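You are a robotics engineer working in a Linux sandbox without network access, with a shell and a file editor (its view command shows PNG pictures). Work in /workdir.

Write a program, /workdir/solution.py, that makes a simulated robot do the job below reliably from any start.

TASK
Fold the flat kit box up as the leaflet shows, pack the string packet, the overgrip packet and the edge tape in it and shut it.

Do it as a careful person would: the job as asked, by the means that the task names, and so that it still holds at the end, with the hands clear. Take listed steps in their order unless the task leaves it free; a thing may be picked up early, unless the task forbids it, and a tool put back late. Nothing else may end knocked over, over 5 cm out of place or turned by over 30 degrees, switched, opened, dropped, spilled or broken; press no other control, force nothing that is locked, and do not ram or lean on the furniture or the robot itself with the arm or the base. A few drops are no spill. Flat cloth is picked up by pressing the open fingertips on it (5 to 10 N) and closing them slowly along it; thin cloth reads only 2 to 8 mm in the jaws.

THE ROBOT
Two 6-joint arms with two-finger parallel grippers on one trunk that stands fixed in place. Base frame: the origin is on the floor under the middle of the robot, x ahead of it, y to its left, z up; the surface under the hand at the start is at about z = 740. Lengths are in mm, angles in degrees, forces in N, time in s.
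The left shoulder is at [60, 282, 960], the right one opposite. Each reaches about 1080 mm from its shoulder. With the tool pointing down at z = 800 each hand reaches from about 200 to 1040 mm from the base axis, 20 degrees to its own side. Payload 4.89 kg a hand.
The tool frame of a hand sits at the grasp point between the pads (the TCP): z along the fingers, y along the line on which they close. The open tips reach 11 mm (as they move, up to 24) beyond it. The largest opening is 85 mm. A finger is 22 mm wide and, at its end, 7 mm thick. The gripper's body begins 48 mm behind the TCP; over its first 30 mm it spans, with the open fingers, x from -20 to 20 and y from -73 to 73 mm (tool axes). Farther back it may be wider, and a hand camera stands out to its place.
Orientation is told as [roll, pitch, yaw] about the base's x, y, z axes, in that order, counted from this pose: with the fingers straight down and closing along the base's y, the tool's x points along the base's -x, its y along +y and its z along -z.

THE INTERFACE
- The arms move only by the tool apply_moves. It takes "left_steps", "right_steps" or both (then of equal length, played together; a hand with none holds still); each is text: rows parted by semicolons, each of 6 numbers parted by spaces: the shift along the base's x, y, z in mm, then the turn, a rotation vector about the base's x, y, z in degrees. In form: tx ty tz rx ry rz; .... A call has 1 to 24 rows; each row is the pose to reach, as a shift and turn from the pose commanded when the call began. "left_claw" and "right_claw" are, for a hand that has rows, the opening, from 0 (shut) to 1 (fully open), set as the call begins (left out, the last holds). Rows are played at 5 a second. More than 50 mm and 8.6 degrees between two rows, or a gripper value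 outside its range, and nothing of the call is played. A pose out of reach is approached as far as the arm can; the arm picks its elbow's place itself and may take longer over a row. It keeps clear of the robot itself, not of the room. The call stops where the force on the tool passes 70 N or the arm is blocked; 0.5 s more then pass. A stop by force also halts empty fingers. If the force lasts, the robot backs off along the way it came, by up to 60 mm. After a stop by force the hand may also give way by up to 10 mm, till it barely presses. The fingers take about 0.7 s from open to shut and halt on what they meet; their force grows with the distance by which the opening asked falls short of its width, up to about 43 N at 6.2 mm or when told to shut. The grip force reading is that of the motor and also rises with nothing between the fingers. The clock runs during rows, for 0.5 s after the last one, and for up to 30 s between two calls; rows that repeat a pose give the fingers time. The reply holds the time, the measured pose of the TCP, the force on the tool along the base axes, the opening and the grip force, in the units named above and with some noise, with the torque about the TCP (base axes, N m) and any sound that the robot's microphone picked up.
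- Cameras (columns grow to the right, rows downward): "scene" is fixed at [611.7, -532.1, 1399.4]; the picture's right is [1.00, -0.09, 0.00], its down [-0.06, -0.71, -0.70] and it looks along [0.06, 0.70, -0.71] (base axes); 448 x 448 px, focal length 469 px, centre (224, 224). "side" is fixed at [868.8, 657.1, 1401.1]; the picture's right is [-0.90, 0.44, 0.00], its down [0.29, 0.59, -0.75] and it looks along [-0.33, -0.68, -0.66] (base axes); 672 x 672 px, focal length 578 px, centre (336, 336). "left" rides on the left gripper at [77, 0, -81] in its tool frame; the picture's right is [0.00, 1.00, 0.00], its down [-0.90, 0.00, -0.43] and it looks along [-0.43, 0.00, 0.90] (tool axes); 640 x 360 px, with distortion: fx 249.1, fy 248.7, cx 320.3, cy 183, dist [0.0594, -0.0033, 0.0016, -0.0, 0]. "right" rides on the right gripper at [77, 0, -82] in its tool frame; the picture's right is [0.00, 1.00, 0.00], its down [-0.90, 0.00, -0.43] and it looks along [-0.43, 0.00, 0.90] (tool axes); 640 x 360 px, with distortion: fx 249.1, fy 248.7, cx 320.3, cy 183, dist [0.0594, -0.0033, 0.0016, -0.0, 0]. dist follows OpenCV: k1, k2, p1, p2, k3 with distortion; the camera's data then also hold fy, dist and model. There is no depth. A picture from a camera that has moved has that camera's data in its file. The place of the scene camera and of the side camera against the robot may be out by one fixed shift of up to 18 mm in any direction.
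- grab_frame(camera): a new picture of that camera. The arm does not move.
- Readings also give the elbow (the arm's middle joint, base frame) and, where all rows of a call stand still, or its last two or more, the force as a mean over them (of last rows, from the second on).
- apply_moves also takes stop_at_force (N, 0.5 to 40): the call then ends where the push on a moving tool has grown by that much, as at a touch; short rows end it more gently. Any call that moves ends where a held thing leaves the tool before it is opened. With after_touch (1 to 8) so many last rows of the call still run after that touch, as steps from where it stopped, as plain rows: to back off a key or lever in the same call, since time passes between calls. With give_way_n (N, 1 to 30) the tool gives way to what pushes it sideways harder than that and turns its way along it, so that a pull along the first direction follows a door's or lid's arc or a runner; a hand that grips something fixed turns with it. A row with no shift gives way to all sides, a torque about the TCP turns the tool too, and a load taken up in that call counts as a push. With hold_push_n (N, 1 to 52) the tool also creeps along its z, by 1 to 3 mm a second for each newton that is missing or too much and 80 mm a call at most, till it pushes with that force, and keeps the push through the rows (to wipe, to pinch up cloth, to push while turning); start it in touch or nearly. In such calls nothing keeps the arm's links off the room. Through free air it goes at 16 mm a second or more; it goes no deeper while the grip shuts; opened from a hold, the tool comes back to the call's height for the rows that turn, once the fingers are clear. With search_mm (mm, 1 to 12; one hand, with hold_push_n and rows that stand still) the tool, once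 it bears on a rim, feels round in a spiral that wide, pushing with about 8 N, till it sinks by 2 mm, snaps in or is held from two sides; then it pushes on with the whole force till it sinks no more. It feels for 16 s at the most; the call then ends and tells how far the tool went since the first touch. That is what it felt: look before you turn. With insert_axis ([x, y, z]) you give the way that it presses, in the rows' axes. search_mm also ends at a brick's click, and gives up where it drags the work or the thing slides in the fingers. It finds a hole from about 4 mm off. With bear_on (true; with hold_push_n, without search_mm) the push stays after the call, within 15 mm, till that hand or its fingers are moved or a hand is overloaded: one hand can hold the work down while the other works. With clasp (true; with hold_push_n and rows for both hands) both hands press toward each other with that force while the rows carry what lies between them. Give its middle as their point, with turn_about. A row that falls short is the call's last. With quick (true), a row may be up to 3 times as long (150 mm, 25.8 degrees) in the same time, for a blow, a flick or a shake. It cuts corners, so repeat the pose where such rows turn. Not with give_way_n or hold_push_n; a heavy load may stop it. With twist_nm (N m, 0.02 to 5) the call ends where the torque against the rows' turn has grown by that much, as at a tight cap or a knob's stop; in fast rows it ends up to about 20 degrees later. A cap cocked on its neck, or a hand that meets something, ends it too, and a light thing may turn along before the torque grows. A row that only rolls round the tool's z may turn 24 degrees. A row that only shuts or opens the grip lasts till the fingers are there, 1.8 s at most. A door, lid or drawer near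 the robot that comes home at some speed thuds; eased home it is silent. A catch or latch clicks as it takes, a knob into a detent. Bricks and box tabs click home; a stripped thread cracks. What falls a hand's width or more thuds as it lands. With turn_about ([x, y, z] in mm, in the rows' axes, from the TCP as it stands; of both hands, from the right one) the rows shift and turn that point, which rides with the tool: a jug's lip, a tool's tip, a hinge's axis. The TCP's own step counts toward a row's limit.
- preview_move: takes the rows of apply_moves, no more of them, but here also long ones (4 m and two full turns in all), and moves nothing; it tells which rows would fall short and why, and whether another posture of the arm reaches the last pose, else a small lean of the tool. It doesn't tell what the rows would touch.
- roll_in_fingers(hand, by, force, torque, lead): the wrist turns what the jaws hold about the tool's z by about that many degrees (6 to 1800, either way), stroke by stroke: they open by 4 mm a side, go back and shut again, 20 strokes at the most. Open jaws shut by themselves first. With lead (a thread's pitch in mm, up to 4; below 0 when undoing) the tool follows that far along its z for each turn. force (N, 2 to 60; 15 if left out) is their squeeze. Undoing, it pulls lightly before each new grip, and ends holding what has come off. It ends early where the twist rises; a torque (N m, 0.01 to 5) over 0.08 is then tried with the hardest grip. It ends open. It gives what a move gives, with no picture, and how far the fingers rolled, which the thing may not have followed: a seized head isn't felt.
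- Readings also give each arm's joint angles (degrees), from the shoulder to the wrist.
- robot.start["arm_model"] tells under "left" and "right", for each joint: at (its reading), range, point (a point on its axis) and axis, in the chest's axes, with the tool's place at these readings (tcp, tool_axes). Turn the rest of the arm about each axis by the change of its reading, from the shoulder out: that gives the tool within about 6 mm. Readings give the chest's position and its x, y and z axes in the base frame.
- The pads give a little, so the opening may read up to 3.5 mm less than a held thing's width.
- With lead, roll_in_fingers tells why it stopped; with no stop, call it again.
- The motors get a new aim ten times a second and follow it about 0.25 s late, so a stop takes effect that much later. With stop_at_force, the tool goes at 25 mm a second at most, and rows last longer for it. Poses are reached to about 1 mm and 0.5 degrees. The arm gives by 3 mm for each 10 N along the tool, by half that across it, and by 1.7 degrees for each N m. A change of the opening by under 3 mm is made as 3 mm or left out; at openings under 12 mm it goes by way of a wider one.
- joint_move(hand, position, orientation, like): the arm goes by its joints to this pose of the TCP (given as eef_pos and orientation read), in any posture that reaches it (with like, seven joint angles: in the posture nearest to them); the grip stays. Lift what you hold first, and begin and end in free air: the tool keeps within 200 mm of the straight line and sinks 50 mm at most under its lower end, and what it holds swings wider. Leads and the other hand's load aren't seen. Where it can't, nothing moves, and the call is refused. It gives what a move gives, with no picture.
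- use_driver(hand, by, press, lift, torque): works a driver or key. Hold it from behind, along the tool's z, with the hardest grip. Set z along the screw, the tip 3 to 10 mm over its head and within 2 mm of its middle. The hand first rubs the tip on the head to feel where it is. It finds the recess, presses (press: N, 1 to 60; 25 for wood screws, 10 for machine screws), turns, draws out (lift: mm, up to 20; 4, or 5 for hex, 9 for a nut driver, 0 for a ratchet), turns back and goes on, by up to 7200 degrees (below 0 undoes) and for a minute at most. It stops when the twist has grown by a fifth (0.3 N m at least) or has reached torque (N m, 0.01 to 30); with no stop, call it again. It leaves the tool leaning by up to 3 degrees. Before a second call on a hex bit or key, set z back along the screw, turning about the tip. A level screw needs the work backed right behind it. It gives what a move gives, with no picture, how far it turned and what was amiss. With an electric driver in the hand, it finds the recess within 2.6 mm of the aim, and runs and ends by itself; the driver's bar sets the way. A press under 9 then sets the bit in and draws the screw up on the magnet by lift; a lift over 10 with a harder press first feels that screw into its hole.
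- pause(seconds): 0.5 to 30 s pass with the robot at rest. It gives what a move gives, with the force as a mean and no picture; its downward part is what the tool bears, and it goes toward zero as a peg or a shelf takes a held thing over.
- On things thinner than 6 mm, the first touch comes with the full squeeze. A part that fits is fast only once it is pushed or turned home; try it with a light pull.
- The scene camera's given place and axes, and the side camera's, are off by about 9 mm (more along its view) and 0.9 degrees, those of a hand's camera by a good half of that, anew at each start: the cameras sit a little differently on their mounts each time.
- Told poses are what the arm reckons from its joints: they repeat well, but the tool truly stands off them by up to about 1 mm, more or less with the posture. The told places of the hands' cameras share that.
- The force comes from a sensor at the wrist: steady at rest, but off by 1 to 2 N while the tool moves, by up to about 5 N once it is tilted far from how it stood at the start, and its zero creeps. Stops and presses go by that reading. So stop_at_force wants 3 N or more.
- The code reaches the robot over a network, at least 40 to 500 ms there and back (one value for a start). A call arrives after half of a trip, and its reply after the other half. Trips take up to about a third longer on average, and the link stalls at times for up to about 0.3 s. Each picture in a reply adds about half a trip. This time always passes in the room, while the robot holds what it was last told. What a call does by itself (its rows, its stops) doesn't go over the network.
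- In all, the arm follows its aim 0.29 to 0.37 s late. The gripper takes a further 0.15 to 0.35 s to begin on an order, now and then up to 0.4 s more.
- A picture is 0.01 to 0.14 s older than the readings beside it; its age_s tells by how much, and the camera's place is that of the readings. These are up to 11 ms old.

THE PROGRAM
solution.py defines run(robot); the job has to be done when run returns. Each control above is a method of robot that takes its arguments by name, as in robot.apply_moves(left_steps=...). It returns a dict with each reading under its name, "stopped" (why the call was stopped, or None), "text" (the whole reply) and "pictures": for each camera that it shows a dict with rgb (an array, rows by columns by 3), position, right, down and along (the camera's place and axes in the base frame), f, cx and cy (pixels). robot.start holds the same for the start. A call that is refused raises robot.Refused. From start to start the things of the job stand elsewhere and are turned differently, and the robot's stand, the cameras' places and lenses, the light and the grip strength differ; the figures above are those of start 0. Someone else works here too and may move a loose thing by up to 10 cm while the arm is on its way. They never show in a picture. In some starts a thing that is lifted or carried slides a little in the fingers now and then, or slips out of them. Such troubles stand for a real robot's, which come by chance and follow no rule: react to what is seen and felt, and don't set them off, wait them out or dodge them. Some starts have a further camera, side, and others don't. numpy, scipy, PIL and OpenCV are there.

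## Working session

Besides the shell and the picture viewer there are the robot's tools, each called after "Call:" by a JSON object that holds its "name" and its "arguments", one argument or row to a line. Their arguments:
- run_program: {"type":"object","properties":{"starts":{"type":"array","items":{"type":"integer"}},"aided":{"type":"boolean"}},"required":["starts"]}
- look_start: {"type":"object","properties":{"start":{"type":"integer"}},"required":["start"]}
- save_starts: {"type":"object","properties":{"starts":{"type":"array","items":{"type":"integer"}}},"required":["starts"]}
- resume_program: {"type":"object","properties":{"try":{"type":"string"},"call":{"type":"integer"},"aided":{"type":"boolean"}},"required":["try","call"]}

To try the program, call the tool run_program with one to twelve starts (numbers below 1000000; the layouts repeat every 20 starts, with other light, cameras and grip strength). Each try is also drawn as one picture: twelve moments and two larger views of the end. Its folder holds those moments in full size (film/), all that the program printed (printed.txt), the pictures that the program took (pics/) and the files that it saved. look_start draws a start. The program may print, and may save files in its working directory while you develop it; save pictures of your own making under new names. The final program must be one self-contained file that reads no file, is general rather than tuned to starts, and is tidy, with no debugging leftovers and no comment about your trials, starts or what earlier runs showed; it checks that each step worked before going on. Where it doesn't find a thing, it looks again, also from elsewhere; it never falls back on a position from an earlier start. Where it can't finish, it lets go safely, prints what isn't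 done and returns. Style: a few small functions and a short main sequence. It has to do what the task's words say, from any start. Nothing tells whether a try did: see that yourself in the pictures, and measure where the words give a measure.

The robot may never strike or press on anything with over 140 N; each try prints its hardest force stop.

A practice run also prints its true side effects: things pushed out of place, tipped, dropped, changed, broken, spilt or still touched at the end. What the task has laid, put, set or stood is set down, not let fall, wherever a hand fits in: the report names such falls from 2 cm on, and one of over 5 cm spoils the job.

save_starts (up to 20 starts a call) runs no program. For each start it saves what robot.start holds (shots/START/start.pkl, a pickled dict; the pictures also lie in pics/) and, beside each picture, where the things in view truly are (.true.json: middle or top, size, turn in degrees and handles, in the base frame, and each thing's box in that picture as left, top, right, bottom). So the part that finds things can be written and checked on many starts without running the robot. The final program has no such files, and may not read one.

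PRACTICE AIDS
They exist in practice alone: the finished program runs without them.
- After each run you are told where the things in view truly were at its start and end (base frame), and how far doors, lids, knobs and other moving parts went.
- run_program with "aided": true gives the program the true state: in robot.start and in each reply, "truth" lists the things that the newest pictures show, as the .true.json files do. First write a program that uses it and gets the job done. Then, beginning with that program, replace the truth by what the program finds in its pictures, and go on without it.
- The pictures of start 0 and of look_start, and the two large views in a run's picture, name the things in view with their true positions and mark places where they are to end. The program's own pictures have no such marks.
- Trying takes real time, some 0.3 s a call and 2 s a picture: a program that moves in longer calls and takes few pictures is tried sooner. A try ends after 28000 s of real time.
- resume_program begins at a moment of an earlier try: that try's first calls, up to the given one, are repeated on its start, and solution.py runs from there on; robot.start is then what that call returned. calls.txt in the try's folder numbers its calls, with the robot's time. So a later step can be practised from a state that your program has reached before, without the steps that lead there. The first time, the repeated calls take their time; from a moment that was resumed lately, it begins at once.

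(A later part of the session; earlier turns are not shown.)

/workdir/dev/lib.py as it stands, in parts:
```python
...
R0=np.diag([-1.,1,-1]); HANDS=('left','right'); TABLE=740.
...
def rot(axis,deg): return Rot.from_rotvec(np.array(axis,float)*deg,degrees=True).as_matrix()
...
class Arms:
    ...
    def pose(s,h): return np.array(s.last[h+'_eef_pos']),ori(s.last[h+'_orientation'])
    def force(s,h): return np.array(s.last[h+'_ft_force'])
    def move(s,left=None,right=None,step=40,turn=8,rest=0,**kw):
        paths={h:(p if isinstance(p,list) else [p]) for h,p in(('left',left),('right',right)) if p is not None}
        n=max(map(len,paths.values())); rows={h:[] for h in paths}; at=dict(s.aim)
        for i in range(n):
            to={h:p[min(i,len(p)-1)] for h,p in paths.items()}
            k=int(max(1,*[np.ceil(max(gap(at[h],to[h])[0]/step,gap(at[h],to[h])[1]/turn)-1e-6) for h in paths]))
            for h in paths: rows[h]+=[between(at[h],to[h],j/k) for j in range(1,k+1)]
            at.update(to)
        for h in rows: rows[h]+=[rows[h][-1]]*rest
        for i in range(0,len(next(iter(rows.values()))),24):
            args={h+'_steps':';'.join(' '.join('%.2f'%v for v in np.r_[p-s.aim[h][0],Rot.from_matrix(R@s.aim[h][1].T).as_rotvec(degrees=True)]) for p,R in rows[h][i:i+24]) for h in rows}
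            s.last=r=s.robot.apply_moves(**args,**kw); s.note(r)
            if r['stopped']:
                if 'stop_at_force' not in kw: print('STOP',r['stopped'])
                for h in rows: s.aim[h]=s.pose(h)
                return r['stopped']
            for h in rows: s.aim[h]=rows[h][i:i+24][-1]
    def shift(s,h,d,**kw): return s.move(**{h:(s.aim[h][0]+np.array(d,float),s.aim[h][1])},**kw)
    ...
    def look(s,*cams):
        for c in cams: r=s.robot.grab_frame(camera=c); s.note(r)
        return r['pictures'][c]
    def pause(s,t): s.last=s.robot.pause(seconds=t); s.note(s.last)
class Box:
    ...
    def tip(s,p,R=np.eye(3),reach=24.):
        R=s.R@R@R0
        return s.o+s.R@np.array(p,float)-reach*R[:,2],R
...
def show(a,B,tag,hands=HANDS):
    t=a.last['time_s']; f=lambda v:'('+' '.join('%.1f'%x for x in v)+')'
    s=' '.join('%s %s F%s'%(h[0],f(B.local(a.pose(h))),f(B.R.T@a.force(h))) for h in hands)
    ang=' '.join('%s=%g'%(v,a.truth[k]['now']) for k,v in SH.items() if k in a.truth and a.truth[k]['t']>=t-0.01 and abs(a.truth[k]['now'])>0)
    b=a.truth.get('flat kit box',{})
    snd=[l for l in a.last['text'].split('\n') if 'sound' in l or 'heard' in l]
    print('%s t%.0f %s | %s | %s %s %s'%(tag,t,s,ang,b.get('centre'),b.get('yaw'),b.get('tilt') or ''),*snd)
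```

Call:
{"name": "run_program", "arguments": {
  "starts": [0],
  "aided": true
}}

```text
start 0: the program ran to its end; ended at 78 s after 39 calls; force stops 0; side effects: kit box is still touched; picture: runs/004_start0/film.png
truly, at the start (base frame, mm): flat kit box middle [560.0, 107.0, 741.0], turned -99.0 degrees; string packet middle [609.0, 364.0, 748.0], turned -127.0 degrees; flat kit box inside top [562.0, 107.0, 743.0], turned -99.0 degrees; overgrip packet middle [600.0, -195.0, 749.0], turned -121.0 degrees; edge tape middle [686.0, -179.0, 749.0], turned -91.0 degrees; flat kit box left side middle [580.0, 224.0, 741.0], turned to 0.0 degrees (shut 90.0, open 0.0); flat kit box left back ear middle [669.0, 209.0, 741.0], turned to 0.0 degrees (shut 90.0, open 0.0); flat kit box left front ear middle [488.0, 239.0, 741.0], turned to -0.0 degrees (shut 90.0, open 0.0); flat kit box left lid wing middle [755.0, 185.0, 741.0], turned to 0.0 degrees (shut 90.0, open 0.0); flat kit box back wall middle [650.0, 92.0, 741.0], turned to -0.0 degrees (shut 90.0, open 0.0); flat kit box front wall middle [471.0, 122.0, 741.0], turned to -0.0 degrees (shut 90.0, open 0.0); flat kit box wall top middle [446.0, 126.0, 741.0], turned to -0.0 degrees (shut 90.0, open 0.0); flat kit box right side middle [541.0, -9.0, 741.0], turned to 0.0 degrees (shut 90.0, open 0.0); flat kit box lid middle [734.0, 78.0, 741.0], turned to 0.0 degrees (shut 90.0, open 0.0); flat kit box right back ear middle [630.0, -24.0, 741.0], turned to 0.0 degrees (shut 90.0, open 0.0); flat kit box inner wall middle [422.0, 130.0, 741.0], turned to 0.0 degrees (shut 90.0, open 0.0)
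truly, at the end (base frame, mm): flat kit box middle [560.0, 106.0, 741.0], turned -99.0 degrees; string packet middle [609.0, 364.0, 748.0], turned -127.0 degrees; flat kit box inside top [562.0, 106.0, 743.0], turned -99.0 degrees; overgrip packet middle [600.0, -195.0, 749.0], turned -121.0 degrees; edge tape middle [686.0, -179.0, 749.0], turned -91.0 degrees; flat kit box right side middle [541.0, -10.0, 742.0], turned to 0.0 degrees (shut 90.0, open 0.0); flat kit box left side middle [579.0, 223.0, 741.0], turned to 0.0 degrees (shut 90.0, open 0.0); flat kit box front wall middle [471.0, 121.0, 741.0], turned to -0.0 degrees (shut 90.0, open 0.0); flat kit box back wall middle [650.0, 91.0, 741.0], turned to 0.0 degrees (shut 90.0, open 0.0); flat kit box right back ear middle [630.0, -25.0, 742.0], turned to 0.0 degrees (shut 90.0, open 0.0); flat kit box left back ear middle [668.0, 208.0, 742.0], turned to 0.0 degrees (shut 90.0, open 0.0); flat kit box right front ear middle [449.0, 5.0, 742.0], turned to -0.0 degrees (shut 90.0, open 0.0); flat kit box left front ear middle [488.0, 238.0, 742.0], turned to 0.0 degrees (shut 90.0, open 0.0); flat kit box wall top middle [446.0, 125.0, 741.0], turned to -0.0 degrees (shut 90.0, open 0.0); flat kit box inner wall middle [422.0, 129.0, 741.0], turned to -0.0 degrees (shut 90.0, open 0.0); flat kit box lid middle [734.0, 78.0, 741.0], turned to -0.0 degrees (shut 90.0, open 0.0)
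truly, parts that move: flat kit box left side turns from 90 (shut) to 0 (open) degrees: 0 at the start, 0 to 0 on the way, 0 at the end; flat kit box left back ear turns from 90 (shut) to 0 (open) degrees: 0 at the start, 0 to 0 on the way, 0 at the end; flat kit box left front ear turns from 90 (shut) to 0 (open) degrees: -0 at the start, -0 to -0 on the way, 0 at the end; flat kit box left lid wing turns from 90 (shut) to 0 (open) degrees: 0 at the start, 0 to 0 on the way, -0 at the end; flat kit box back wall turns from 90 (shut) to 0 (open) degrees: -0 at the start, -0 to -0 on the way, 0 at the end; flat kit box front wall turns from 90 (shut) to 0 (open) degrees: -0 at the start, -0 to -0 on the way, -0 at the end; flat kit box wall top turns from 90 (shut) to 0 (open) degrees: -0 at the start, -0 to -0 on the way, -0 at the end; flat kit box right side turns from 90 (shut) to 0 (open) degrees: 0 at the start, 0 to 0 on the way, 0 at the end
07.0, 741.0] -99.0 
in t25 l (0.2 145.1 0.5) F(-0.1 0.2 -0.1) r (-0.2 -39.7 4.6) F(0.3 0.6 0.1) |  | [560.0, 107.0, 741.0] -99.0 
in t27 l (0.3 144.4 1.6) F(-0.0 1.9 2.0) r (-0.2 -39.7 4.6) F(0.3 0.4 0.1) |  | [560.0, 107.0, 741.0] -99.0 
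in t28 l (-0.6 143.6 1.5) F(0.7 2.5 3.3) r (-0.2 -39.8 4.6) F(0.3 0.1 0.1) |  | [560.0, 107.0, 741.0] -99.0 
in t30 l (0.2 142.8 1.5) F(-0.4 2.7 3.1) r (-0.2 -39.8 4.6) F(0.3 0.0 -0.2) |  | [560.0, 107.0, 741.0] -99.0 
in t32 l (-0.2 141.6 1.7) F(-0.6 2.5 2.7) r (-0.2 -39.8 4.6) F(0.5 -0.0 -0.1) |  | [560.0, 106.0, 741.0] -99.0 
in t33 l (0.3 140.6 2.0) F(-0.1 2.6 2.6) r (-0.2 -39.8 4.6) F(0.4 0.3 -0.1) |  | [560.0, 106.0, 741.0] -99.0 
arc3 t35 l (-0.9 139.4 2.7) F(0.5 0.4 -0.4) r (-0.2 -39.8 4.6) F(0.2 0.4 0.0) |  | [560.0, 106.0, 742.0] -99.0 
arc6 t36 l (-0.9 139.4 5.0) F(0.3 0.4 -0.4) r (-0.2 -39.7 4.6) F(0.1 0.4 -0.1) |  | [560.0, 106.0, 742.0] -99.0 
arc10 t38 l (-0.7 139.5 7.7) F(0.1 0.4 -0.4) r (-0.2 -39.7 4.6) F(0.1 0.3 0.2) |  | [560.0, 106.0, 742.0] -99.0 
arc15 t40 l (-0.7 138.4 11.9) F(0.5 0.2 -0.5) r (-0.2 -39.7 4.6) F(0.1 0.3 0.0) |  | [560.0, 106.0, 741.0] -99.0 
arc20 t42 l (-0.9 137.2 15.0) F(0.1 0.8 -0.6) r (-0.2 -39.7 4.6) F(0.4 0.4 0.1) |  | [560.0, 106.0, 741.0] -99.0 
arc30 t44 l (-0.7 134.3 21.7) F(0.4 0.5 -0.4) r (-0.2 -39.7 4.6) F(0.5 0.5 0.0) |  | [560.0, 106.0, 741.0] -99.0 
arc40 t46 l (-0.2 129.7 28.2) F(0.1 0.4 -0.8) r (-0.2 -39.7 4.6) F(0.3 0.8 0.1) |  | [560.0, 106.0, 741.0] -99.0 
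arc50 t48 l (-0.1 124.9 32.9) F(-0.1 0.4 -0.5) r (-0.2 -39.7 4.6) F(0.2 0.4 0.2) |  | [560.0, 106.0, 741.0] -99.0 
arc60 t50 l (-0.5 118.5 35.7) F(0.0 0.3 -0.6) r (-0.2 -39.7 4.6) F(0.2 0.5 0.1) |  | [560.0, 106.0, 741.0] -99.0 
arc70 t52 l (0.1 111.8 35.8) F(-0.1 0.5 -0.4) r (-0.2 -39.7 4.6) F(0.2 0.3 0.0) |  | [560.0, 106.0, 741.0] -99.0 
arc80 t54 l (-0.5 104.8 34.9) F(0.4 1.6 -0.2) r (-0.2 -39.7 4.6) F(0.4 0.3 0.2) |  | [560.0, 106.0, 741.0] -99.0 
arc90 t56 l (-0.1 97.3 31.2) F(-0.4 0.4 0.0) r (-0.2 -39.7 4.6) F(0.2 0.6 0.1) |  | [560.0, 106.0, 741.0] -99.0 
rel t60 l (-0.2 159.5 39.5) F(-0.1 -0.0 -0.3) r (-0.2 -39.8 4.6) F(0.4 -0.0 -0.1) |  | [560.0, 106.0, 741.0] -99.0 
wait t65 l (-0.2 159.4 39.4) F(0.1 0.1 -0.3) r (-0.2 -39.8 4.6) F(0.6 0.3 -0.1) |  | [560.0, 106.0, 741.0] -99.0 
wait t71 l (-0.2 159.4 39.4) F(0.0 0.0 -0.7) r (-0.2 -39.7 4.6) F(0.5 0.3 0.0) |  | [560.0, 106.0, 741.0] -99.0 
wait t77 l (-0.2 159.4 39.4) F(0.2 0.0 -0.6) r (-0.2 -39.7 4.6) F(0.1 0.5 0.1) |  | [560.0, 106.0, 741.0] -99.0
```

```bash
cd /workdir; cat $(ls -d runs/* | tail -1)/printed.txt; ls $(ls -d runs/* | tail -1)/pics/*png
```

```text
above t3 l (-0.3 148.0 60.3) F(-0.1 0.6 0.3) r (-0.3 -39.8 59.8) F(0.4 0.3 -0.5) |  | [560.0, 107.0, 741.0] -99.0 
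near t5 l (0.0 148.2 7.7) F(0.2 0.0 0.1) r (-0.3 -39.9 14.5) F(0.7 0.3 -0.1) |  | [560.0, 107.0, 741.0] -99.0 
stopped in row 10 (right hand): the force on the tool changed by as much as was asked; the commanded pose now lies on the row's line, as far along as the tool got
press t8 l (-0.1 148.2 7.8) F(-0.0 0.2 0.2) r (-0.1 -39.7 4.4) F(-0.3 0.2 1.9) |  | [560.0, 107.0, 741.0] -99.0 
time_s: 7.6
left_eef_pos: [584.1, 253.2, 771.8]
left_orientation: [0.1, -0.1, -9.4]
left_ft_force: [0.0, 0.2, 0.2]
left_ft_torque: [-0.02, 0.0, 0.02]
left_width: 0.0
left_finger_force: 31.2
left_joint angles: [3.6, 28.8, 0.0, 115.6, 144.6, 90.1, -5.8]
left_elbow: [263.9, 400.0, 1332.1]
right_eef_pos: [551.8, 57.8, 766.1]
right_orientation: [25.1, 0.2, -9.4]
right_ft_force: [-0.3, 0.3, 1.9]
right_ft_torque: [-0.01, 0.06, 0.02]
right_width: 0.0
right_finger_force: 34.5
right_joint angles: [25.6, 40.3, 0.0, 105.6, 160.8, 69.5, 37.7]
right_elbow: [305.2, -294.8, 1284.1]
right joints allow a turn about the tool's z of: [130.0, -210.0]
chest position: [-0.0, 0.1, 960.0]
chest axes: [[1.0, 0.0, 0.0], [0.0, 1.0, 0.0], [0.0, 0.0, 1.0]]
stopped in row 10 (right hand): the force on the tool changed by as much as was asked; the commanded pose now lies on the row's line, as far along as the tool got
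stopped in row 7 (left hand): the force on the tool changed by as much as was asked; the commanded pose now lies on the row's line, as far along as the tool got
touch t10 l (-0.1 148.4 -0.6) F(0.0 0.0 0.6) r (-0.2 -39.8 4.5) F(0.6 0.7 0.5) |  | [560.0, 107.0, 741.0] -99.0 
rest t12 l (-0.1 148.4 -0.6) F(-0.1 0.2 0.3) r (-0.2 -39.7 4.6) F(0.4 0.2 0.1) |  | [560.0, 107.0, 741.0] -99.0 
up t13 l (-0.1 148.4 -0.6) F(0.1 0.2 0.3) r (-0.2 -39.7 4.6) F(0.1 0.3 0.1) |  | [560.0, 107.0, 741.0] -99.0 
up t15 l (0.0 148.4 0.3) F(0.0 0.4 -0.3) r (-0.2 -39.7 4.6) F(0.2 0.4 0.1) |  | [560.0, 107.0, 741.0] -99.0 
up t16 l (0.0 148.4 0.2) F(-0.1 0.4 -0.4) r (-0.2 -39.7 4.6) F(0.2 0.3 0.1) |  | [560.0, 107.0, 741.0] -99.0 
in t19 l (0.0 148.4 0.2) F(-0.0 0.2 -0.3) r (-0.2 -39.7 4.6) F(0.1 0.3 0.0) |  | [560.0, 107.0, 741.0] -99.0 
in t20 l (0.0 148.4 0.2) F(-0.0 0.2 -0.3) r (-0.2 -39.7 4.6) F(0.4 0.3 0.0) |  | [560.0, 107.0, 741.0] -99.0 
in t22 l (0.0 147.0 0.3) F(-0.1 -0.0 -0.1) r (-0.2 -39.7 4.6) F(0.2 0.2 0.0) |  | [560.0, 107.0, 741.0] -99.0 
in t24 l (-0.1 146.1 0.4) F(-0.1 0.1 -0.5) r (-0.2 -39.7 4.6) F(0.1 0.4 0.0) |  | [560.0, 107.0, 741.0] -99.0 
in t25 l (0.2 145.1 0.5) F(-0.1 0.2 -0.1) r (-0.2 -39.7 4.6) F(0.3 0.6 0.1) |  | [560.0, 107.0, 741.0] -99.0 
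in t27 l (0.3 144.4 1.6) F(-0.0 1.9 2.0) r (-0.2 -39.7 4.6) F(0.3 0.4 0.1) |  | [560.0, 107.0, 741.0] -99.0 
in t28 l (-0.6 143.6 1.5) F(0.7 2.5 3.3) r (-0.2 -39.8 4.6) F(0.3 0.1 0.1) |  | [560.0, 107.0, 741.0] -99.0 
in t30 l (0.2 142.8 1.5) F(-0.4 2.7 3.1) r (-0.2 -39.8 4.6) F(0.3 0.0 -0.2) |  | [560.0, 107.0, 741.0] -99.0 
in t32 l (-0.2 141.6 1.7) F(-0.6 2.5 2.7) r (-0.2 -39.8 4.6) F(0.5 -0.0 -0.1) |  | [560.0, 106.0, 741.0] -99.0 
in t33 l (0.3 140.6 2.0) F(-0.1 2.6 2.6) r (-0.2 -39.8 4.6) F(0.4 0.3 -0.1) |  | [560.0, 106.0, 741.0] -99.0 
arc3 t35 l (-0.9 139.4 2.7) F(0.5 0.4 -0.4) r (-0.2 -39.8 4.6) F(0.2 0.4 0.0) |  | [560.0, 106.0, 742.0] -99.0 
arc6 t36 l (-0.9 139.4 5.0) F(0.3 0.4 -0.4) r (-0.2 -39.7 4.6) F(0.1 0.4 -0.1) |  | [560.0, 106.0, 742.0] -99.0 
arc10 t38 l (-0.7 139.5 7.7) F(0.1 0.4 -0.4) r (-0.2 -39.7 4.6) F(0.1 0.3 0.2) |  | [560.0, 106.0, 742.0] -99.0 
arc15 t40 l (-0.7 138.4 11.9) F(0.5 0.2 -0.5) r (-0.2 -39.7 4.6) F(0.1 0.3 0.0) |  | [560.0, 106.0, 741.0] -99.0 
arc20 t42 l (-0.9 137.2 15.0) F(0.1 0.8 -0.6) r (-0.2 -39.7 4.6) F(0.4 0.4 0.1) |  | [560.0, 106.0, 741.0] -99.0 
arc30 t44 l (-0.7 134.3 21.7) F(0.4 0.5 -0.4) r (-0.2 -39.7 4.6) F(0.5 0.5 0.0) |  | [560.0, 106.0, 741.0] -99.0 
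arc40 t46 l (-0.2 129.7 28.2) F(0.1 0.4 -0.8) r (-0.2 -39.7 4.6) F(0.3 0.8 0.1) |  | [560.0, 106.0, 741.0] -99.0 
arc50 t48 l (-0.1 124.9 32.9) F(-0.1 0.4 -0.5) r (-0.2 -39.7 4.6) F(0.2 0.4 0.2) |  | [560.0, 106.0, 741.0] -99.0 
arc60 t50 l (-0.5 118.5 35.7) F(0.0 0.3 -0.6) r (-0.2 -39.7 4.6) F(0.2 0.5 0.1) |  | [560.0, 106.0, 741.0] -99.0 
arc70 t52 l (0.1 111.8 35.8) F(-0.1 0.5 -0.4) r (-0.2 -39.7 4.6) F(0.2 0.3 0.0) |  | [560.0, 106.0, 741.0] -99.0 
arc80 t54 l (-0.5 104.8 34.9) F(0.4 1.6 -0.2) r (-0.2 -39.7 4.6) F(0.4 0.3 0.2) |  | [560.0, 106.0, 741.0] -99.0 
arc90 t56 l (-0.1 97.3 31.2) F(-0.4 0.4 0.0) r (-0.2 -39.7 4.6) F(0.2 0.6 0.1) |  | [560.0, 106.0, 741.0] -99.0 
rel t60 l (-0.2 159.5 39.5) F(-0.1 -0.0 -0.3) r (-0.2 -39.8 4.6) F(0.4 -0.0 -0.1) |  | [560.0, 106.0, 741.0] -99.0 
wait t65 l (-0.2 159.4 39.4) F(0.1 0.1 -0.3) r (-0.2 -39.8 4.6) F(0.6 0.3 -0.1) |  | [560.0, 106.0, 741.0] -99.0 
wait t71 l (-0.2 159.4 39.4) F(0.0 0.0 -0.7) r (-0.2 -39.7 4.6) F(0.5 0.3 0.0) |  | [560.0, 106.0, 741.0] -99.0 
wait t77 l (-0.2 159.4 39.4) F(0.2 0.0 -0.6) r (-0.2 -39.7 4.6) F(0.1 0.5 0.1) |  | [560.0, 106.0, 741.0] -99.0 
runs/004_start0/pics/000_left.png
runs/004_start0/pics/000_right.png
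runs/004_start0/pics/000_scene.png
runs/004_start0/pics/000_side.png
runs/004_start0/pics/011_side.png
runs/004_start0/pics/012_left.png
runs/004_start0/pics/042_side.png
runs/004_start0/pics/043_left.png
runs/004_start0/pics/051_side.png
```

```bash
cd /workdir; python3 -c "
from tools import *
P='runs/004_start0/pics/'
a=Image.open(P+'012_left.png').convert('RGB').rotate(180)
b=Image.open(P+'043_left.png').convert('RGB').rotate(180)
c=Image.open(P+'011_side.png').convert('RGB')
d=Image.open(P+'042_side.png').convert('RGB')
W=Image.new('RGB',(1280,960)); W.paste(a,(0,0)); W.paste(b,(640,0)); W.paste(c.crop((260,240,520,484)).resize((640,600),Image.LANCZOS),(0,360)); W.paste(d.crop((260,240,520,484)).resize((640,600),Image.LANCZOS),(640,360)); W.save('pics/v.png')
"
```

```text
(no output)
```

View /workdir/pics/v.png

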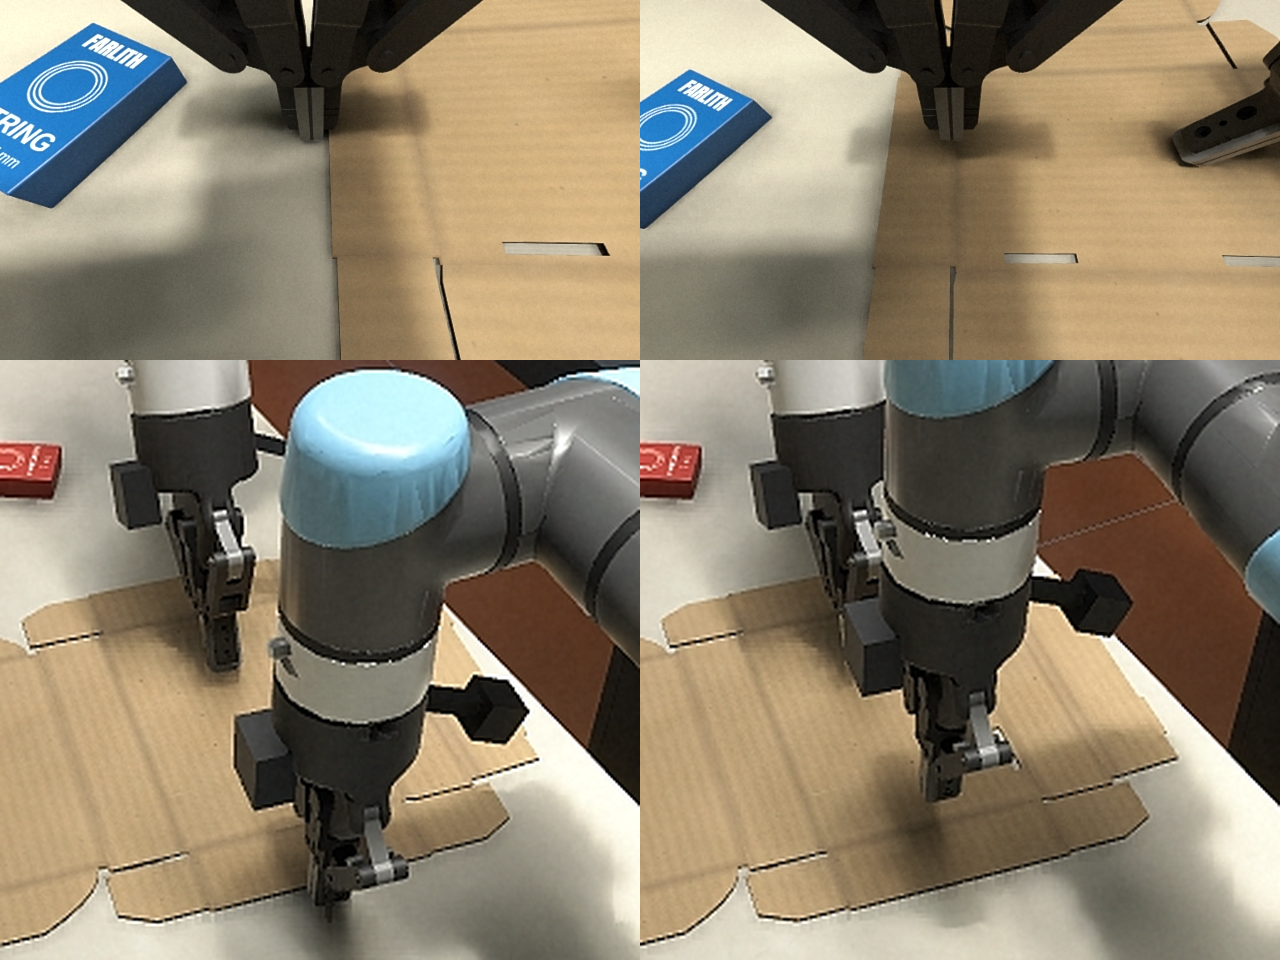

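```bash
cd /workdir; cat >> dev/lib.py <<'EOF'
_log=open('log.txt','w')
_print=print
def print(*a): _print(*a,file=_log,flush=True)
EOF
cat > lg <<'EOF'
#!/bin/bash
cd /workdir; d=$(ls -d runs/* | tail -${1:-1} | head -1); echo $d; cat $(find $d -name log.txt); cat $d/printed.txt | tail -15
EOF
chmod +x lg
cat > dev/e2.py <<'EOF'
def run(robot):
    a=Arms(robot); B=Box((560,107),-9.4)
    for w in (0,20,50,85):
        a.move(right=B.tip((-20,-420,60)),right_claw=w/85,rest=3)
        for ax,t in [(X,t) for t in (0,5,10,20,30,45,60)]+([(Y,-10),(Y,-30),(Y,-45)] if w==0 else []):
            R=rot(ax,t); z0=w/2*np.sin(np.radians(t))+(10 if w<60 else 2)
            a.move(right=B.tip((-20,-420,z0+20),R)); a.move(right=B.tip((-20,-420,z0+3),R))
            a.shift('right',(0,0,-30),step=2,stop_at_force=3)
            a.shift('right',(0,0,-1.0),rest=3)
            p,Rm=a.pose('right')
            print(w,a.last['right_width'],ax,t,'h=%.2f'%(p[2]-TABLE),'Fz',a.force('right')[2],'down in tool',np.round(Rm.T@-Z,3),'aim %.2f'%(a.aim['right'][0][2]-TABLE))
            a.shift('right',(0,0,20))
EOF
./mk e2
```

```text
(no output)
```

Call:
{"name": "run_program", "arguments": {
  "starts": [0],
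  "aided": true
}}

```text
start 0: the program ran to its end; ended at 261 s after 159 calls; force stops 0; side effects: none; picture: runs/005_start0/film.png
truly, at the start (base frame, mm): flat kit box middle [560.0, 107.0, 741.0], turned -99.0 degrees; string packet middle [609.0, 364.0, 748.0], turned -127.0 degrees; flat kit box inside top [562.0, 107.0, 743.0], turned -99.0 degrees; overgrip packet middle [600.0, -195.0, 749.0], turned -121.0 degrees; edge tape middle [686.0, -179.0, 749.0], turned -91.0 degrees; flat kit box left side middle [580.0, 224.0, 741.0], turned to 0.0 degrees (shut 90.0, open 0.0); flat kit box left back ear middle [669.0, 209.0, 741.0], turned to 0.0 degrees (shut 90.0, open 0.0); flat kit box left front ear middle [488.0, 239.0, 741.0], turned to -0.0 degrees (shut 90.0, open 0.0); flat kit box left lid wing middle [755.0, 185.0, 741.0], turned to 0.0 degrees (shut 90.0, open 0.0); flat kit box back wall middle [650.0, 92.0, 741.0], turned to -0.0 degrees (shut 90.0, open 0.0); flat kit box front wall middle [471.0, 122.0, 741.0], turned to -0.0 degrees (shut 90.0, open 0.0); flat kit box wall top middle [446.0, 126.0, 741.0], turned to -0.0 degrees (shut 90.0, open 0.0); flat kit box right side middle [541.0, -9.0, 741.0], turned to 0.0 degrees (shut 90.0, open 0.0); flat kit box lid middle [734.0, 78.0, 741.0], turned to 0.0 degrees (shut 90.0, open 0.0); flat kit box right back ear middle [630.0, -24.0, 741.0], turned to 0.0 degrees (shut 90.0, open 0.0); flat kit box inner wall middle [422.0, 130.0, 741.0], turned to 0.0 degrees (shut 90.0, open 0.0)
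truly, at the end (base frame, mm): flat kit box middle [560.0, 107.0, 741.0], turned -99.0 degrees; string packet middle [609.0, 364.0, 748.0], turned -127.0 degrees; flat kit box inside top [562.0, 107.0, 743.0], turned -99.0 degrees; overgrip packet middle [600.0, -195.0, 749.0], turned -121.0 degrees; edge tape middle [686.0, -179.0, 749.0], turned -91.0 degrees; flat kit box left side middle [580.0, 224.0, 741.0], turned to 0.0 degrees (shut 90.0, open 0.0); flat kit box left back ear middle [669.0, 209.0, 741.0], turned to 0.0 degrees (shut 90.0, open 0.0); flat kit box left front ear middle [488.0, 239.0, 741.0], turned to -0.0 degrees (shut 90.0, open 0.0); flat kit box left lid wing middle [755.0, 185.0, 741.0], turned to 0.0 degrees (shut 90.0, open 0.0); flat kit box back wall middle [650.0, 92.0, 741.0], turned to -0.0 degrees (shut 90.0, open 0.0); flat kit box right side middle [541.0, -9.0, 741.0], turned to 0.0 degrees (shut 90.0, open 0.0); flat kit box right front ear middle [450.0, 6.0, 741.0], turned to -0.0 degrees (shut 90.0, open 0.0); flat kit box front wall middle [471.0, 122.0, 741.0], turned to -0.0 degrees (shut 90.0, open 0.0); flat kit box right back ear middle [630.0, -24.0, 741.0], turned to 0.0 degrees (shut 90.0, open 0.0); flat kit box wall top middle [446.0, 126.0, 741.0], turned to -0.0 degrees (shut 90.0, open 0.0); flat kit box lid middle [734.0, 78.0, 741.0], turned to 0.0 degrees (shut 90.0, open 0.0)
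truly, parts that move: flat kit box left side turns from 90 (shut) to 0 (open) degrees: 0 at the start, 0 to 0 on the way, 0 at the end; flat kit box left back ear turns from 90 (shut) to 0 (open) degrees: 0 at the start, 0 to 0 on the way, 0 at the end; flat kit box left front ear turns from 90 (shut) to 0 (open) degrees: -0 at the start, -0 to -0 on the way, -0 at the end; flat kit box left lid wing turns from 90 (shut) to 0 (open) degrees: 0 at the start, 0 to 0 on the way, 0 at the end; flat kit box back wall turns from 90 (shut) to 0 (open) degrees: -0 at the start, -0 to -0 on the way, -0 at the end; flat kit box front wall turns from 90 (shut) to 0 (open) degrees: -0 at the start, -0 to -0 on the way, -0 at the end; flat kit box wall top turns from 90 (shut) to 0 (open) degrees: -0 at the start, -0 to -0 on the way, -0 at the end; flat kit box right side turns from 90 (shut) to 0 (open) degrees: 0 at the start, 0 to 0 on the way, 0 at the end
```

```bash
cd /workdir; ./lg
```

```text
runs/005_start0
0 0.0 [1. 0. 0.] 0 h=23.90 Fz 3.1 down in tool [ 0.002 -0.002  1.   ] aim 22.90
0 0.0 [1. 0. 0.] 5 h=24.10 Fz 2.9 down in tool [-0.003 -0.082  0.997] aim 23.20
0 0.0 [1. 0. 0.] 10 h=24.10 Fz 2.9 down in tool [ 0.003 -0.175  0.984] aim 23.10
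0 0.0 [1. 0. 0.] 20 h=23.70 Fz 2.7 down in tool [ 0.002 -0.345  0.938] aim 22.70
0 0.0 [1. 0. 0.] 30 h=22.80 Fz 2.8 down in tool [-0.005 -0.502  0.865] aim 21.90
0 0.0 [1. 0. 0.] 45 h=20.20 Fz 2.8 down in tool [ 0.002 -0.706  0.708] aim 19.20
0 0.0 [1. 0. 0.] 60 h=21.80 Fz 1.3 down in tool [-0.002 -0.864  0.503] aim 21.10
0 0.0 [0. 1. 0.] -10 h=25.10 Fz 3.4 down in tool [ 0.174 -0.002  0.985] aim 24.10
0 0.0 [0. 1. 0.] -30 h=26.10 Fz 4.0 down in tool [ 0.5   -0.002  0.866] aim 25.10
0 0.0 [0. 1. 0.] -45 h=24.60 Fz 4.7 down in tool [0.71  0.002 0.705] aim 23.70
20 20.1 [1. 0. 0.] 0 h=24.00 Fz 3.0 down in tool [-0.002 -0.     1.   ] aim 23.10
20 20.1 [1. 0. 0.] 5 h=25.10 Fz 3.0 down in tool [-0.    -0.084  0.996] aim 24.20
20 20.1 [1. 0. 0.] 10 h=26.20 Fz 2.5 down in tool [ 0.002 -0.174  0.985] aim 25.20
20 20.1 [1. 0. 0.] 20 h=27.50 Fz 2.7 down in tool [-0.   -0.34  0.94] aim 26.60
20 19.5 [1. 0. 0.] 30 h=28.30 Fz 2.6 down in tool [ 0.    -0.502  0.865] aim 27.40
20 19.5 [1. 0. 0.] 45 h=27.70 Fz 2.2 down in tool [-0.    -0.707  0.707] aim 26.90
20 19.5 [1. 0. 0.] 60 h=27.10 Fz 1.3 down in tool [ 0.    -0.869  0.495] aim 26.50
50 49.9 [1. 0. 0.] 0 h=20.70 Fz 3.2 down in tool [0. 0. 1.] aim 19.80
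50 49.9 [1. 0. 0.] 5 h=23.10 Fz 2.8 down in tool [ 0.002 -0.08   0.997] aim 22.20
50 49.9 [1. 0. 0.] 10 h=25.60 Fz 3.0 down in tool [-0.003 -0.174  0.985] aim 24.60
50 49.9 [1. 0. 0.] 20 h=29.80 Fz 2.7 down in tool [ 0.002 -0.344  0.939] aim 28.90
50 49.9 [1. 0. 0.] 30 h=32.90 Fz 2.3 down in tool [ 0.005 -0.503  0.864] aim 32.20
50 49.9 [1. 0. 0.] 45 h=36.00 Fz 1.5 down in tool [-0.003 -0.703  0.711] aim 35.30
50 49.9 [1. 0. 0.] 60 h=38.50 Fz 1.1 down in tool [ 0.    -0.864  0.503] aim 38.00
85 85.2 [1. 0. 0.] 0 h=10.90 Fz 3.1 down in tool [ 0.005 -0.     1.   ] aim 9.90
85 85.2 [1. 0. 0.] 5 h=14.70 Fz 2.8 down in tool [-0.    -0.084  0.996] aim 13.90
85 85.2 [1. 0. 0.] 10 h=18.90 Fz 2.6 down in tool [ 0.    -0.175  0.985] aim 18.00
85 85.2 [1. 0. 0.] 20 h=25.90 Fz 2.2 down in tool [ 0.002 -0.339  0.941] aim 25.30
85 85.2 [1. 0. 0.] 30 h=32.50 Fz 2.0 down in tool [-0.002 -0.5    0.866] aim 32.10
85 84.9 [1. 0. 0.] 45 h=41.00 Fz 1.4 down in tool [ 0.002 -0.706  0.708] aim 40.50
85 84.9 [1. 0. 0.] 60 h=47.90 Fz 1.1 down in tool [ 0.    -0.868  0.497] aim 47.40
```

```bash
cd /workdir
cat >> dev/lib.py <<'EOF'
def reach(w): return float(np.interp(w,[0,10,20,35,50,65,75,85],[24,24.2,24,22.9,20.7,17.5,14.6,10.9]))
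def pad(B,p,R,w,side):
    """pose with the lower edge of one pad (side=+1: the finger at tool +y) at p"""
    R=B.R@R@R0
    return B.o+B.R@np.array(p,float)-reach(w)*R[:,2]-side*w/2*R[:,1],R
def press(a,h,f=15):
    a.shift(h,(0,0,-20),step=2,stop_at_force=3); a.shift(h,(0,0,-0.3*f),rest=2)
EOF
cat > dev/e3.py <<'EOF'
def run(robot):
    a=Arms(robot); B=Box((560,107),-9.4)
    RH=rot(X,25); RL=rot(X,-10); w=50
    a.move(left=pad(B,(0,146,60),RL,w,1),right=B.tip((0,-20,60),RH),left_claw=w/85,right_claw=0,rest=2)
    a.move(left=pad(B,(0,146,6),RL,w,1),right=B.tip((0,-20,10),RH),rest=2)
    a.look('side')
    press(a,'right',15); press(a,'left',1); show(a,B,'press')
    for i in range(12):
        a.shift('left',-B.R@Y*1.0,rest=2); show(a,B,'in')
        if abs((B.R.T@a.force('left'))[1])>5: break
    p,R=a.aim['left']; p0=B.R.T@(p+reach(w)*R[:,2]+w/2*R[:,1]-B.o); print(p0)
    for th in (3,6,10,15,20,30,40):
        t=np.radians(th)
        a.move(left=pad(B,p0+np.array([0,-43*(1-np.cos(t)),43*np.sin(t)]),RL,w,1),step=3,rest=2); show(a,B,'arc%d'%th,['left'])
    a.look('side','left')
    for th in (50,60,75,90,105,120,135,150):
        t=np.radians(th)
        a.move(left=pad(B,(0,96.5+33*np.cos(t)+1.5*np.sin(t),1.5+33*np.sin(t)),RL,w,1),step=4,rest=2); show(a,B,'arc%d'%th,['left'])
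        if th in(60,90,120,150):
            back=a.aim['left']
            if th<100: a.move(left=pad(B,(0,135,8),RL,w,1),step=6,rest=2)
            else: a.move(left=[pad(B,(0,96,33),RL,w,1),pad(B,(0,130,18),RL,w,1)],step=6,rest=2)
            show(a,B,'  rel',['left'])
            a.pause(10); show(a,B,'  wait',['left'])
            a.move(left=pad(B,(0,125,12),RL,w,1),step=6)
            if th>80: a.move(left=pad(B,(0,98,33),RL,w,1),step=6)
    a.look('side')
    for i in range(3): a.pause(30); show(a,B,'wait')
EOF
./mk e3
```

```text
(no output)
```

Call:
{"name": "run_program", "arguments": {
  "starts": [0],
  "aided": true
}}

```text
start 0: the program ran to its end; ended at 224 s after 55 calls; force stops 0; side effects: kit box is still touched; picture: runs/006_start0/film.png
truly, at the start (base frame, mm): flat kit box middle [560.0, 107.0, 741.0], turned -99.0 degrees; string packet middle [609.0, 364.0, 748.0], turned -127.0 degrees; flat kit box inside top [562.0, 107.0, 743.0], turned -99.0 degrees; overgrip packet middle [600.0, -195.0, 749.0], turned -121.0 degrees; edge tape middle [686.0, -179.0, 749.0], turned -91.0 degrees; flat kit box left side middle [580.0, 224.0, 741.0], turned to 0.0 degrees (shut 90.0, open 0.0); flat kit box left back ear middle [669.0, 209.0, 741.0], turned to 0.0 degrees (shut 90.0, open 0.0); flat kit box left front ear middle [488.0, 239.0, 741.0], turned to -0.0 degrees (shut 90.0, open 0.0); flat kit box left lid wing middle [755.0, 185.0, 741.0], turned to 0.0 degrees (shut 90.0, open 0.0); flat kit box back wall middle [650.0, 92.0, 741.0], turned to -0.0 degrees (shut 90.0, open 0.0); flat kit box front wall middle [471.0, 122.0, 741.0], turned to -0.0 degrees (shut 90.0, open 0.0); flat kit box wall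 top middle [446.0, 126.0, 741.0], turned to -0.0 degrees (shut 90.0, open 0.0); flat kit box right side middle [541.0, -9.0, 741.0], turned to 0.0 degrees (shut 90.0, open 0.0); flat kit box lid middle [734.0, 78.0, 741.0], turned to 0.0 degrees (shut 90.0, open 0.0); flat kit box right back ear middle [630.0, -24.0, 741.0], turned to 0.0 degrees (shut 90.0, open 0.0); flat kit box inner wall middle [422.0, 130.0, 741.0], turned to 0.0 degrees (shut 90.0, open 0.0)
truly, at the end (base frame, mm): flat kit box middle [560.0, 103.0, 741.0], turned -99.0 degrees; string packet middle [609.0, 364.0, 748.0], turned -127.0 degrees; flat kit box inside top [562.0, 103.0, 743.0], turned -99.0 degrees; overgrip packet middle [600.0, -195.0, 749.0], turned -121.0 degrees; edge tape middle [686.0, -179.0, 749.0], turned -91.0 degrees; flat kit box left side middle [579.0, 220.0, 742.0], turned to 0.7 degrees (shut 90.0, open 0.0); flat kit box right side middle [541.0, -13.0, 742.0], turned to 0.0 degrees (shut 90.0, open 0.0); flat kit box front wall middle [471.0, 118.0, 741.0], turned to -0.0 degrees (shut 90.0, open 0.0); flat kit box back wall middle [650.0, 88.0, 741.0], turned to 0.0 degrees (shut 90.0, open 0.0); flat kit box left back ear middle [668.0, 205.0, 742.0], turned to -0.0 degrees (shut 90.0, open 0.0); flat kit box left front ear middle [488.0, 235.0, 742.0], turned to -0.0 degrees (shut 90.0, open 0.0); flat kit box wall top middle [446.0, 122.0, 741.0], turned to -0.0 degrees (shut 90.0, open 0.0); flat kit box right back ear middle [630.0, -28.0, 742.0], turned to 0.0 degrees (shut 90.0, open 0.0); flat kit box right front ear middle [450.0, 2.0, 742.0], turned to -0.0 degrees (shut 90.0, open 0.0); flat kit box inner wall middle [422.0, 126.0, 741.0], turned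 to 0.0 degrees (shut 90.0, open 0.0); flat kit box lid middle [734.0, 75.0, 741.0], turned to -0.0 degrees (shut 90.0, open 0.0)
truly, parts that move: flat kit box left side turns from 90 (shut) to 0 (open) degrees: 0 at the start, 0 to 0.9 on the way, 0.7 at the end; flat kit box left back ear turns from 90 (shut) to 0 (open) degrees: 0 at the start, 0 to 0 on the way, -0 at the end; flat kit box left front ear turns from 90 (shut) to 0 (open) degrees: -0 at the start, -0 to -0 on the way, -0 at the end; flat kit box left lid wing turns from 90 (shut) to 0 (open) degrees: 0 at the start, 0 to 0 on the way, 0 at the end; flat kit box back wall turns from 90 (shut) to 0 (open) degrees: -0 at the start, -0 to -0 on the way, 0 at the end; flat kit box front wall turns from 90 (shut) to 0 (open) degrees: -0 at the start, -0 to -0 on the way, -0 at the end; flat kit box wall top turns from 90 (shut) to 0 (open) degrees: -0 at the start, -0 to -0 on the way, -0 at the end; flat kit box right side turns from 90 (shut) to 0 (open) degrees: 0 at the start, 0 to 0 on the way, 0 at the end
```

```bash
cd /workdir; ./lg
```

```text
runs/006_start0
press t12 l (-0.4 121.1 1.8) F(-0.5 0.4 0.8) r (0.0 -19.6 4.2) F(0.3 1.0 2.0) |  | [560.0, 107.0, 741.0] -99.0 
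in t14 l (-0.5 120.2 1.7) F(-0.3 0.5 0.3) r (0.0 -19.6 4.2) F(0.5 1.0 1.9) |  | [560.0, 107.0, 741.0] -99.0 
in t16 l (-0.4 119.7 1.6) F(-0.1 1.7 2.9) r (0.0 -19.6 4.2) F(0.5 1.0 1.6) |  | [560.0, 107.0, 741.0] -99.0 
in t17 l (-0.5 118.3 1.5) F(-0.4 0.1 0.7) r (0.0 -19.6 4.2) F(0.3 1.0 1.9) |  | [560.0, 107.0, 741.0] -99.0 
in t19 l (-0.6 117.4 1.7) F(-0.3 -0.0 0.5) r (0.0 -19.6 4.2) F(0.3 0.8 1.9) |  | [560.0, 107.0, 741.0] -99.0 
in t21 l (-0.5 115.9 1.4) F(-0.1 0.6 0.7) r (0.0 -19.6 4.2) F(0.3 1.2 1.8) |  | [560.0, 107.0, 741.0] -99.0 
in t22 l (-0.2 114.9 1.6) F(-0.3 0.8 0.7) r (0.0 -19.6 4.2) F(0.2 1.2 1.7) |  | [560.0, 107.0, 741.0] -99.0 
in t24 l (-0.4 114.4 1.4) F(-0.4 2.2 2.6) r (0.0 -19.6 4.2) F(0.5 1.1 1.8) |  | [560.0, 107.0, 741.0] -99.0 
in t25 l (-0.4 113.4 1.5) F(-0.7 1.7 0.8) r (-0.1 -19.8 4.1) F(0.5 0.3 1.7) |  | [560.0, 107.0, 741.0] -99.0 
in t27 l (-0.2 112.7 1.7) F(-0.2 2.7 0.4) r (-0.1 -20.0 4.1) F(0.1 -0.7 1.6) | LS=0.1 | [560.0, 107.0, 741.0] -99.0 
in t28 l (-0.1 110.9 1.5) F(0.2 2.3 -0.2) r (-0.1 -20.0 4.1) F(0.1 -0.6 1.5) | LS=0.1 | [560.0, 105.0, 741.0] -99.0 
in t30 l (-0.4 110.4 1.4) F(0.8 3.0 1.8) r (-0.2 -20.0 4.1) F(-0.1 -0.8 1.7) |  | [560.0, 104.0, 741.0] -99.0 
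in t32 l (-0.3 109.3 1.7) F(0.2 2.1 0.2) r (-0.1 -20.0 4.1) F(0.2 -0.8 1.6) | LS=0.1 | [560.0, 103.0, 741.0] -99.0 
[ -0.33669975 134.30428454   0.23661602]
arc3 t33 l (-0.6 109.2 3.3) F(0.1 0.3 0.1) | LS=0.8 | [560.0, 103.0, 741.0] -99.0 
arc6 t35 l (-0.6 108.2 5.2) F(0.3 0.7 -0.1) | LS=0.9 | [560.0, 103.0, 741.0] -99.0 
arc10 t37 l (-0.4 108.1 8.3) F(0.0 0.3 -0.6) | LS=0.9 | [560.0, 103.0, 741.0] -99.0 
arc15 t38 l (-0.4 107.3 12.3) F(0.3 0.5 -0.8) | LS=0.9 | [560.0, 103.0, 741.0] -99.0 
arc20 t40 l (-0.6 106.3 16.1) F(0.5 0.3 -0.6) | LS=0.9 | [560.0, 103.0, 741.0] -99.0 
arc30 t42 l (-0.4 103.4 22.9) F(-0.1 0.7 -0.3) | LS=0.9 | [560.0, 103.0, 741.0] -99.0 
arc40 t44 l (-0.3 98.8 28.8) F(-0.3 0.2 -0.4) | LS=0.9 | [560.0, 103.0, 741.0] -99.0 
arc50 t47 l (-0.0 93.4 27.7) F(0.1 0.8 0.0) | LS=0.9 | [560.0, 103.0, 741.0] -99.0 
arc60 t49 l (-0.8 88.8 30.9) F(0.1 0.3 -0.2) | LS=0.9 | [560.0, 103.0, 741.0] -99.0 
  rel t51 l (-0.3 109.4 8.7) F(-0.1 0.3 0.8) | LS=0.9 | [560.0, 103.0, 741.0] -99.0 
  wait t62 l (-0.3 109.4 8.8) F(-0.3 0.5 0.3) | LS=0.9 | [560.0, 103.0, 741.0] -99.0 
arc75 t66 l (-0.1 80.6 34.2) F(-0.5 0.6 -0.4) | LS=0.8 | [560.0, 103.0, 741.0] -99.0 
arc90 t68 l (-0.8 72.3 35.2) F(0.0 1.0 -0.3) | LS=0.8 | [560.0, 103.0, 741.0] -99.0 
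  rel t72 l (-0.6 109.3 8.6) F(0.1 0.3 0.5) | LS=0.8 | [560.0, 103.0, 741.0] -99.0 
  wait t82 l (-0.6 109.3 8.7) F(-0.3 0.5 0.2) | LS=0.8 | [560.0, 103.0, 741.0] -99.0 
arc105 t88 l (-0.5 63.5 34.2) F(-0.1 0.9 0.1) | LS=0.8 | [560.0, 103.0, 741.0] -99.0 
arc120 t90 l (-0.2 56.1 31.4) F(-0.1 0.7 -0.5) | LS=0.8 | [560.0, 103.0, 741.0] -99.0 
  rel t93 l (-0.4 104.7 18.9) F(0.2 0.6 -0.3) | LS=0.8 | [560.0, 103.0, 741.0] -99.0 
  wait t104 l (-0.4 104.7 19.0) F(-0.1 0.5 -0.5) | LS=0.8 | [560.0, 103.0, 741.0] -99.0 
arc135 t110 l (-0.6 48.4 25.5) F(0.1 0.7 -0.3) | LS=0.8 | [560.0, 103.0, 741.0] -99.0 
arc150 t112 l (-0.1 43.6 19.8) F(-0.7 6.5 3.4) | LS=0.8 | [560.0, 102.0, 741.0] -99.0 
  rel t116 l (-0.4 104.8 18.9) F(-0.1 -0.1 0.5) | LS=0.8 | [560.0, 103.0, 741.0] -99.0 
  wait t127 l (-0.4 104.8 18.9) F(-0.2 -0.1 0.2) | LS=0.8 | [560.0, 103.0, 741.0] -99.0 
wait t162 l (-0.1 73.1 33.7) F(-0.1 1.1 -0.3) r (0.1 -19.7 4.2) F(0.3 0.5 1.7) | LS=0.8 | [560.0, 103.0, 741.0] -99.0 
wait t193 l (-0.1 73.1 33.7) F(-0.1 1.0 -0.3) r (-0.0 -19.8 4.2) F(0.5 0.6 1.6) | LS=0.7 | [560.0, 103.0, 741.0] -99.0 
wait t224 l (-0.1 73.1 33.7) F(0.0 1.0 -0.2) r (-0.0 -19.8 4.2) F(0.4 0.6 1.7) | LS=0.7 | [560.0, 103.0, 741.0] -99.0 
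```

```bash
cd /workdir; python3 - <<'EOF'
s=open('dev/lib.py').read()
s=s.replace("for h in rows: s.aim[h]=s.pose(h)","for h in HANDS: s.aim[h]=s.pose(h)")
s+='''def bear(a,h,f=20):
    a.move(**{h:a.aim[h]},rest=5,hold_push_n=f,bear_on=True,insert_axis=[0,0,-1]); print(a.last['text'].split('time_s')[0], a.last['stopped'])
    a.aim[h]=a.pose(h)
'''
open('dev/lib.py','w').write(s)
s=open('dev/e3.py').read()
s=s.replace("press(a,'right',15); press(a,'left',1); show(a,B,'press')","press(a,'right',1); bear(a,'right',20); show(a,B,'bear'); press(a,'left',1); show(a,B,'press')")
s=s.replace("pad(B,(0,146,6)","pad(B,(0,143,6)")
open('dev/e3.py','w').write(s)
EOF
./mk e3
```

```text
(no output)
```

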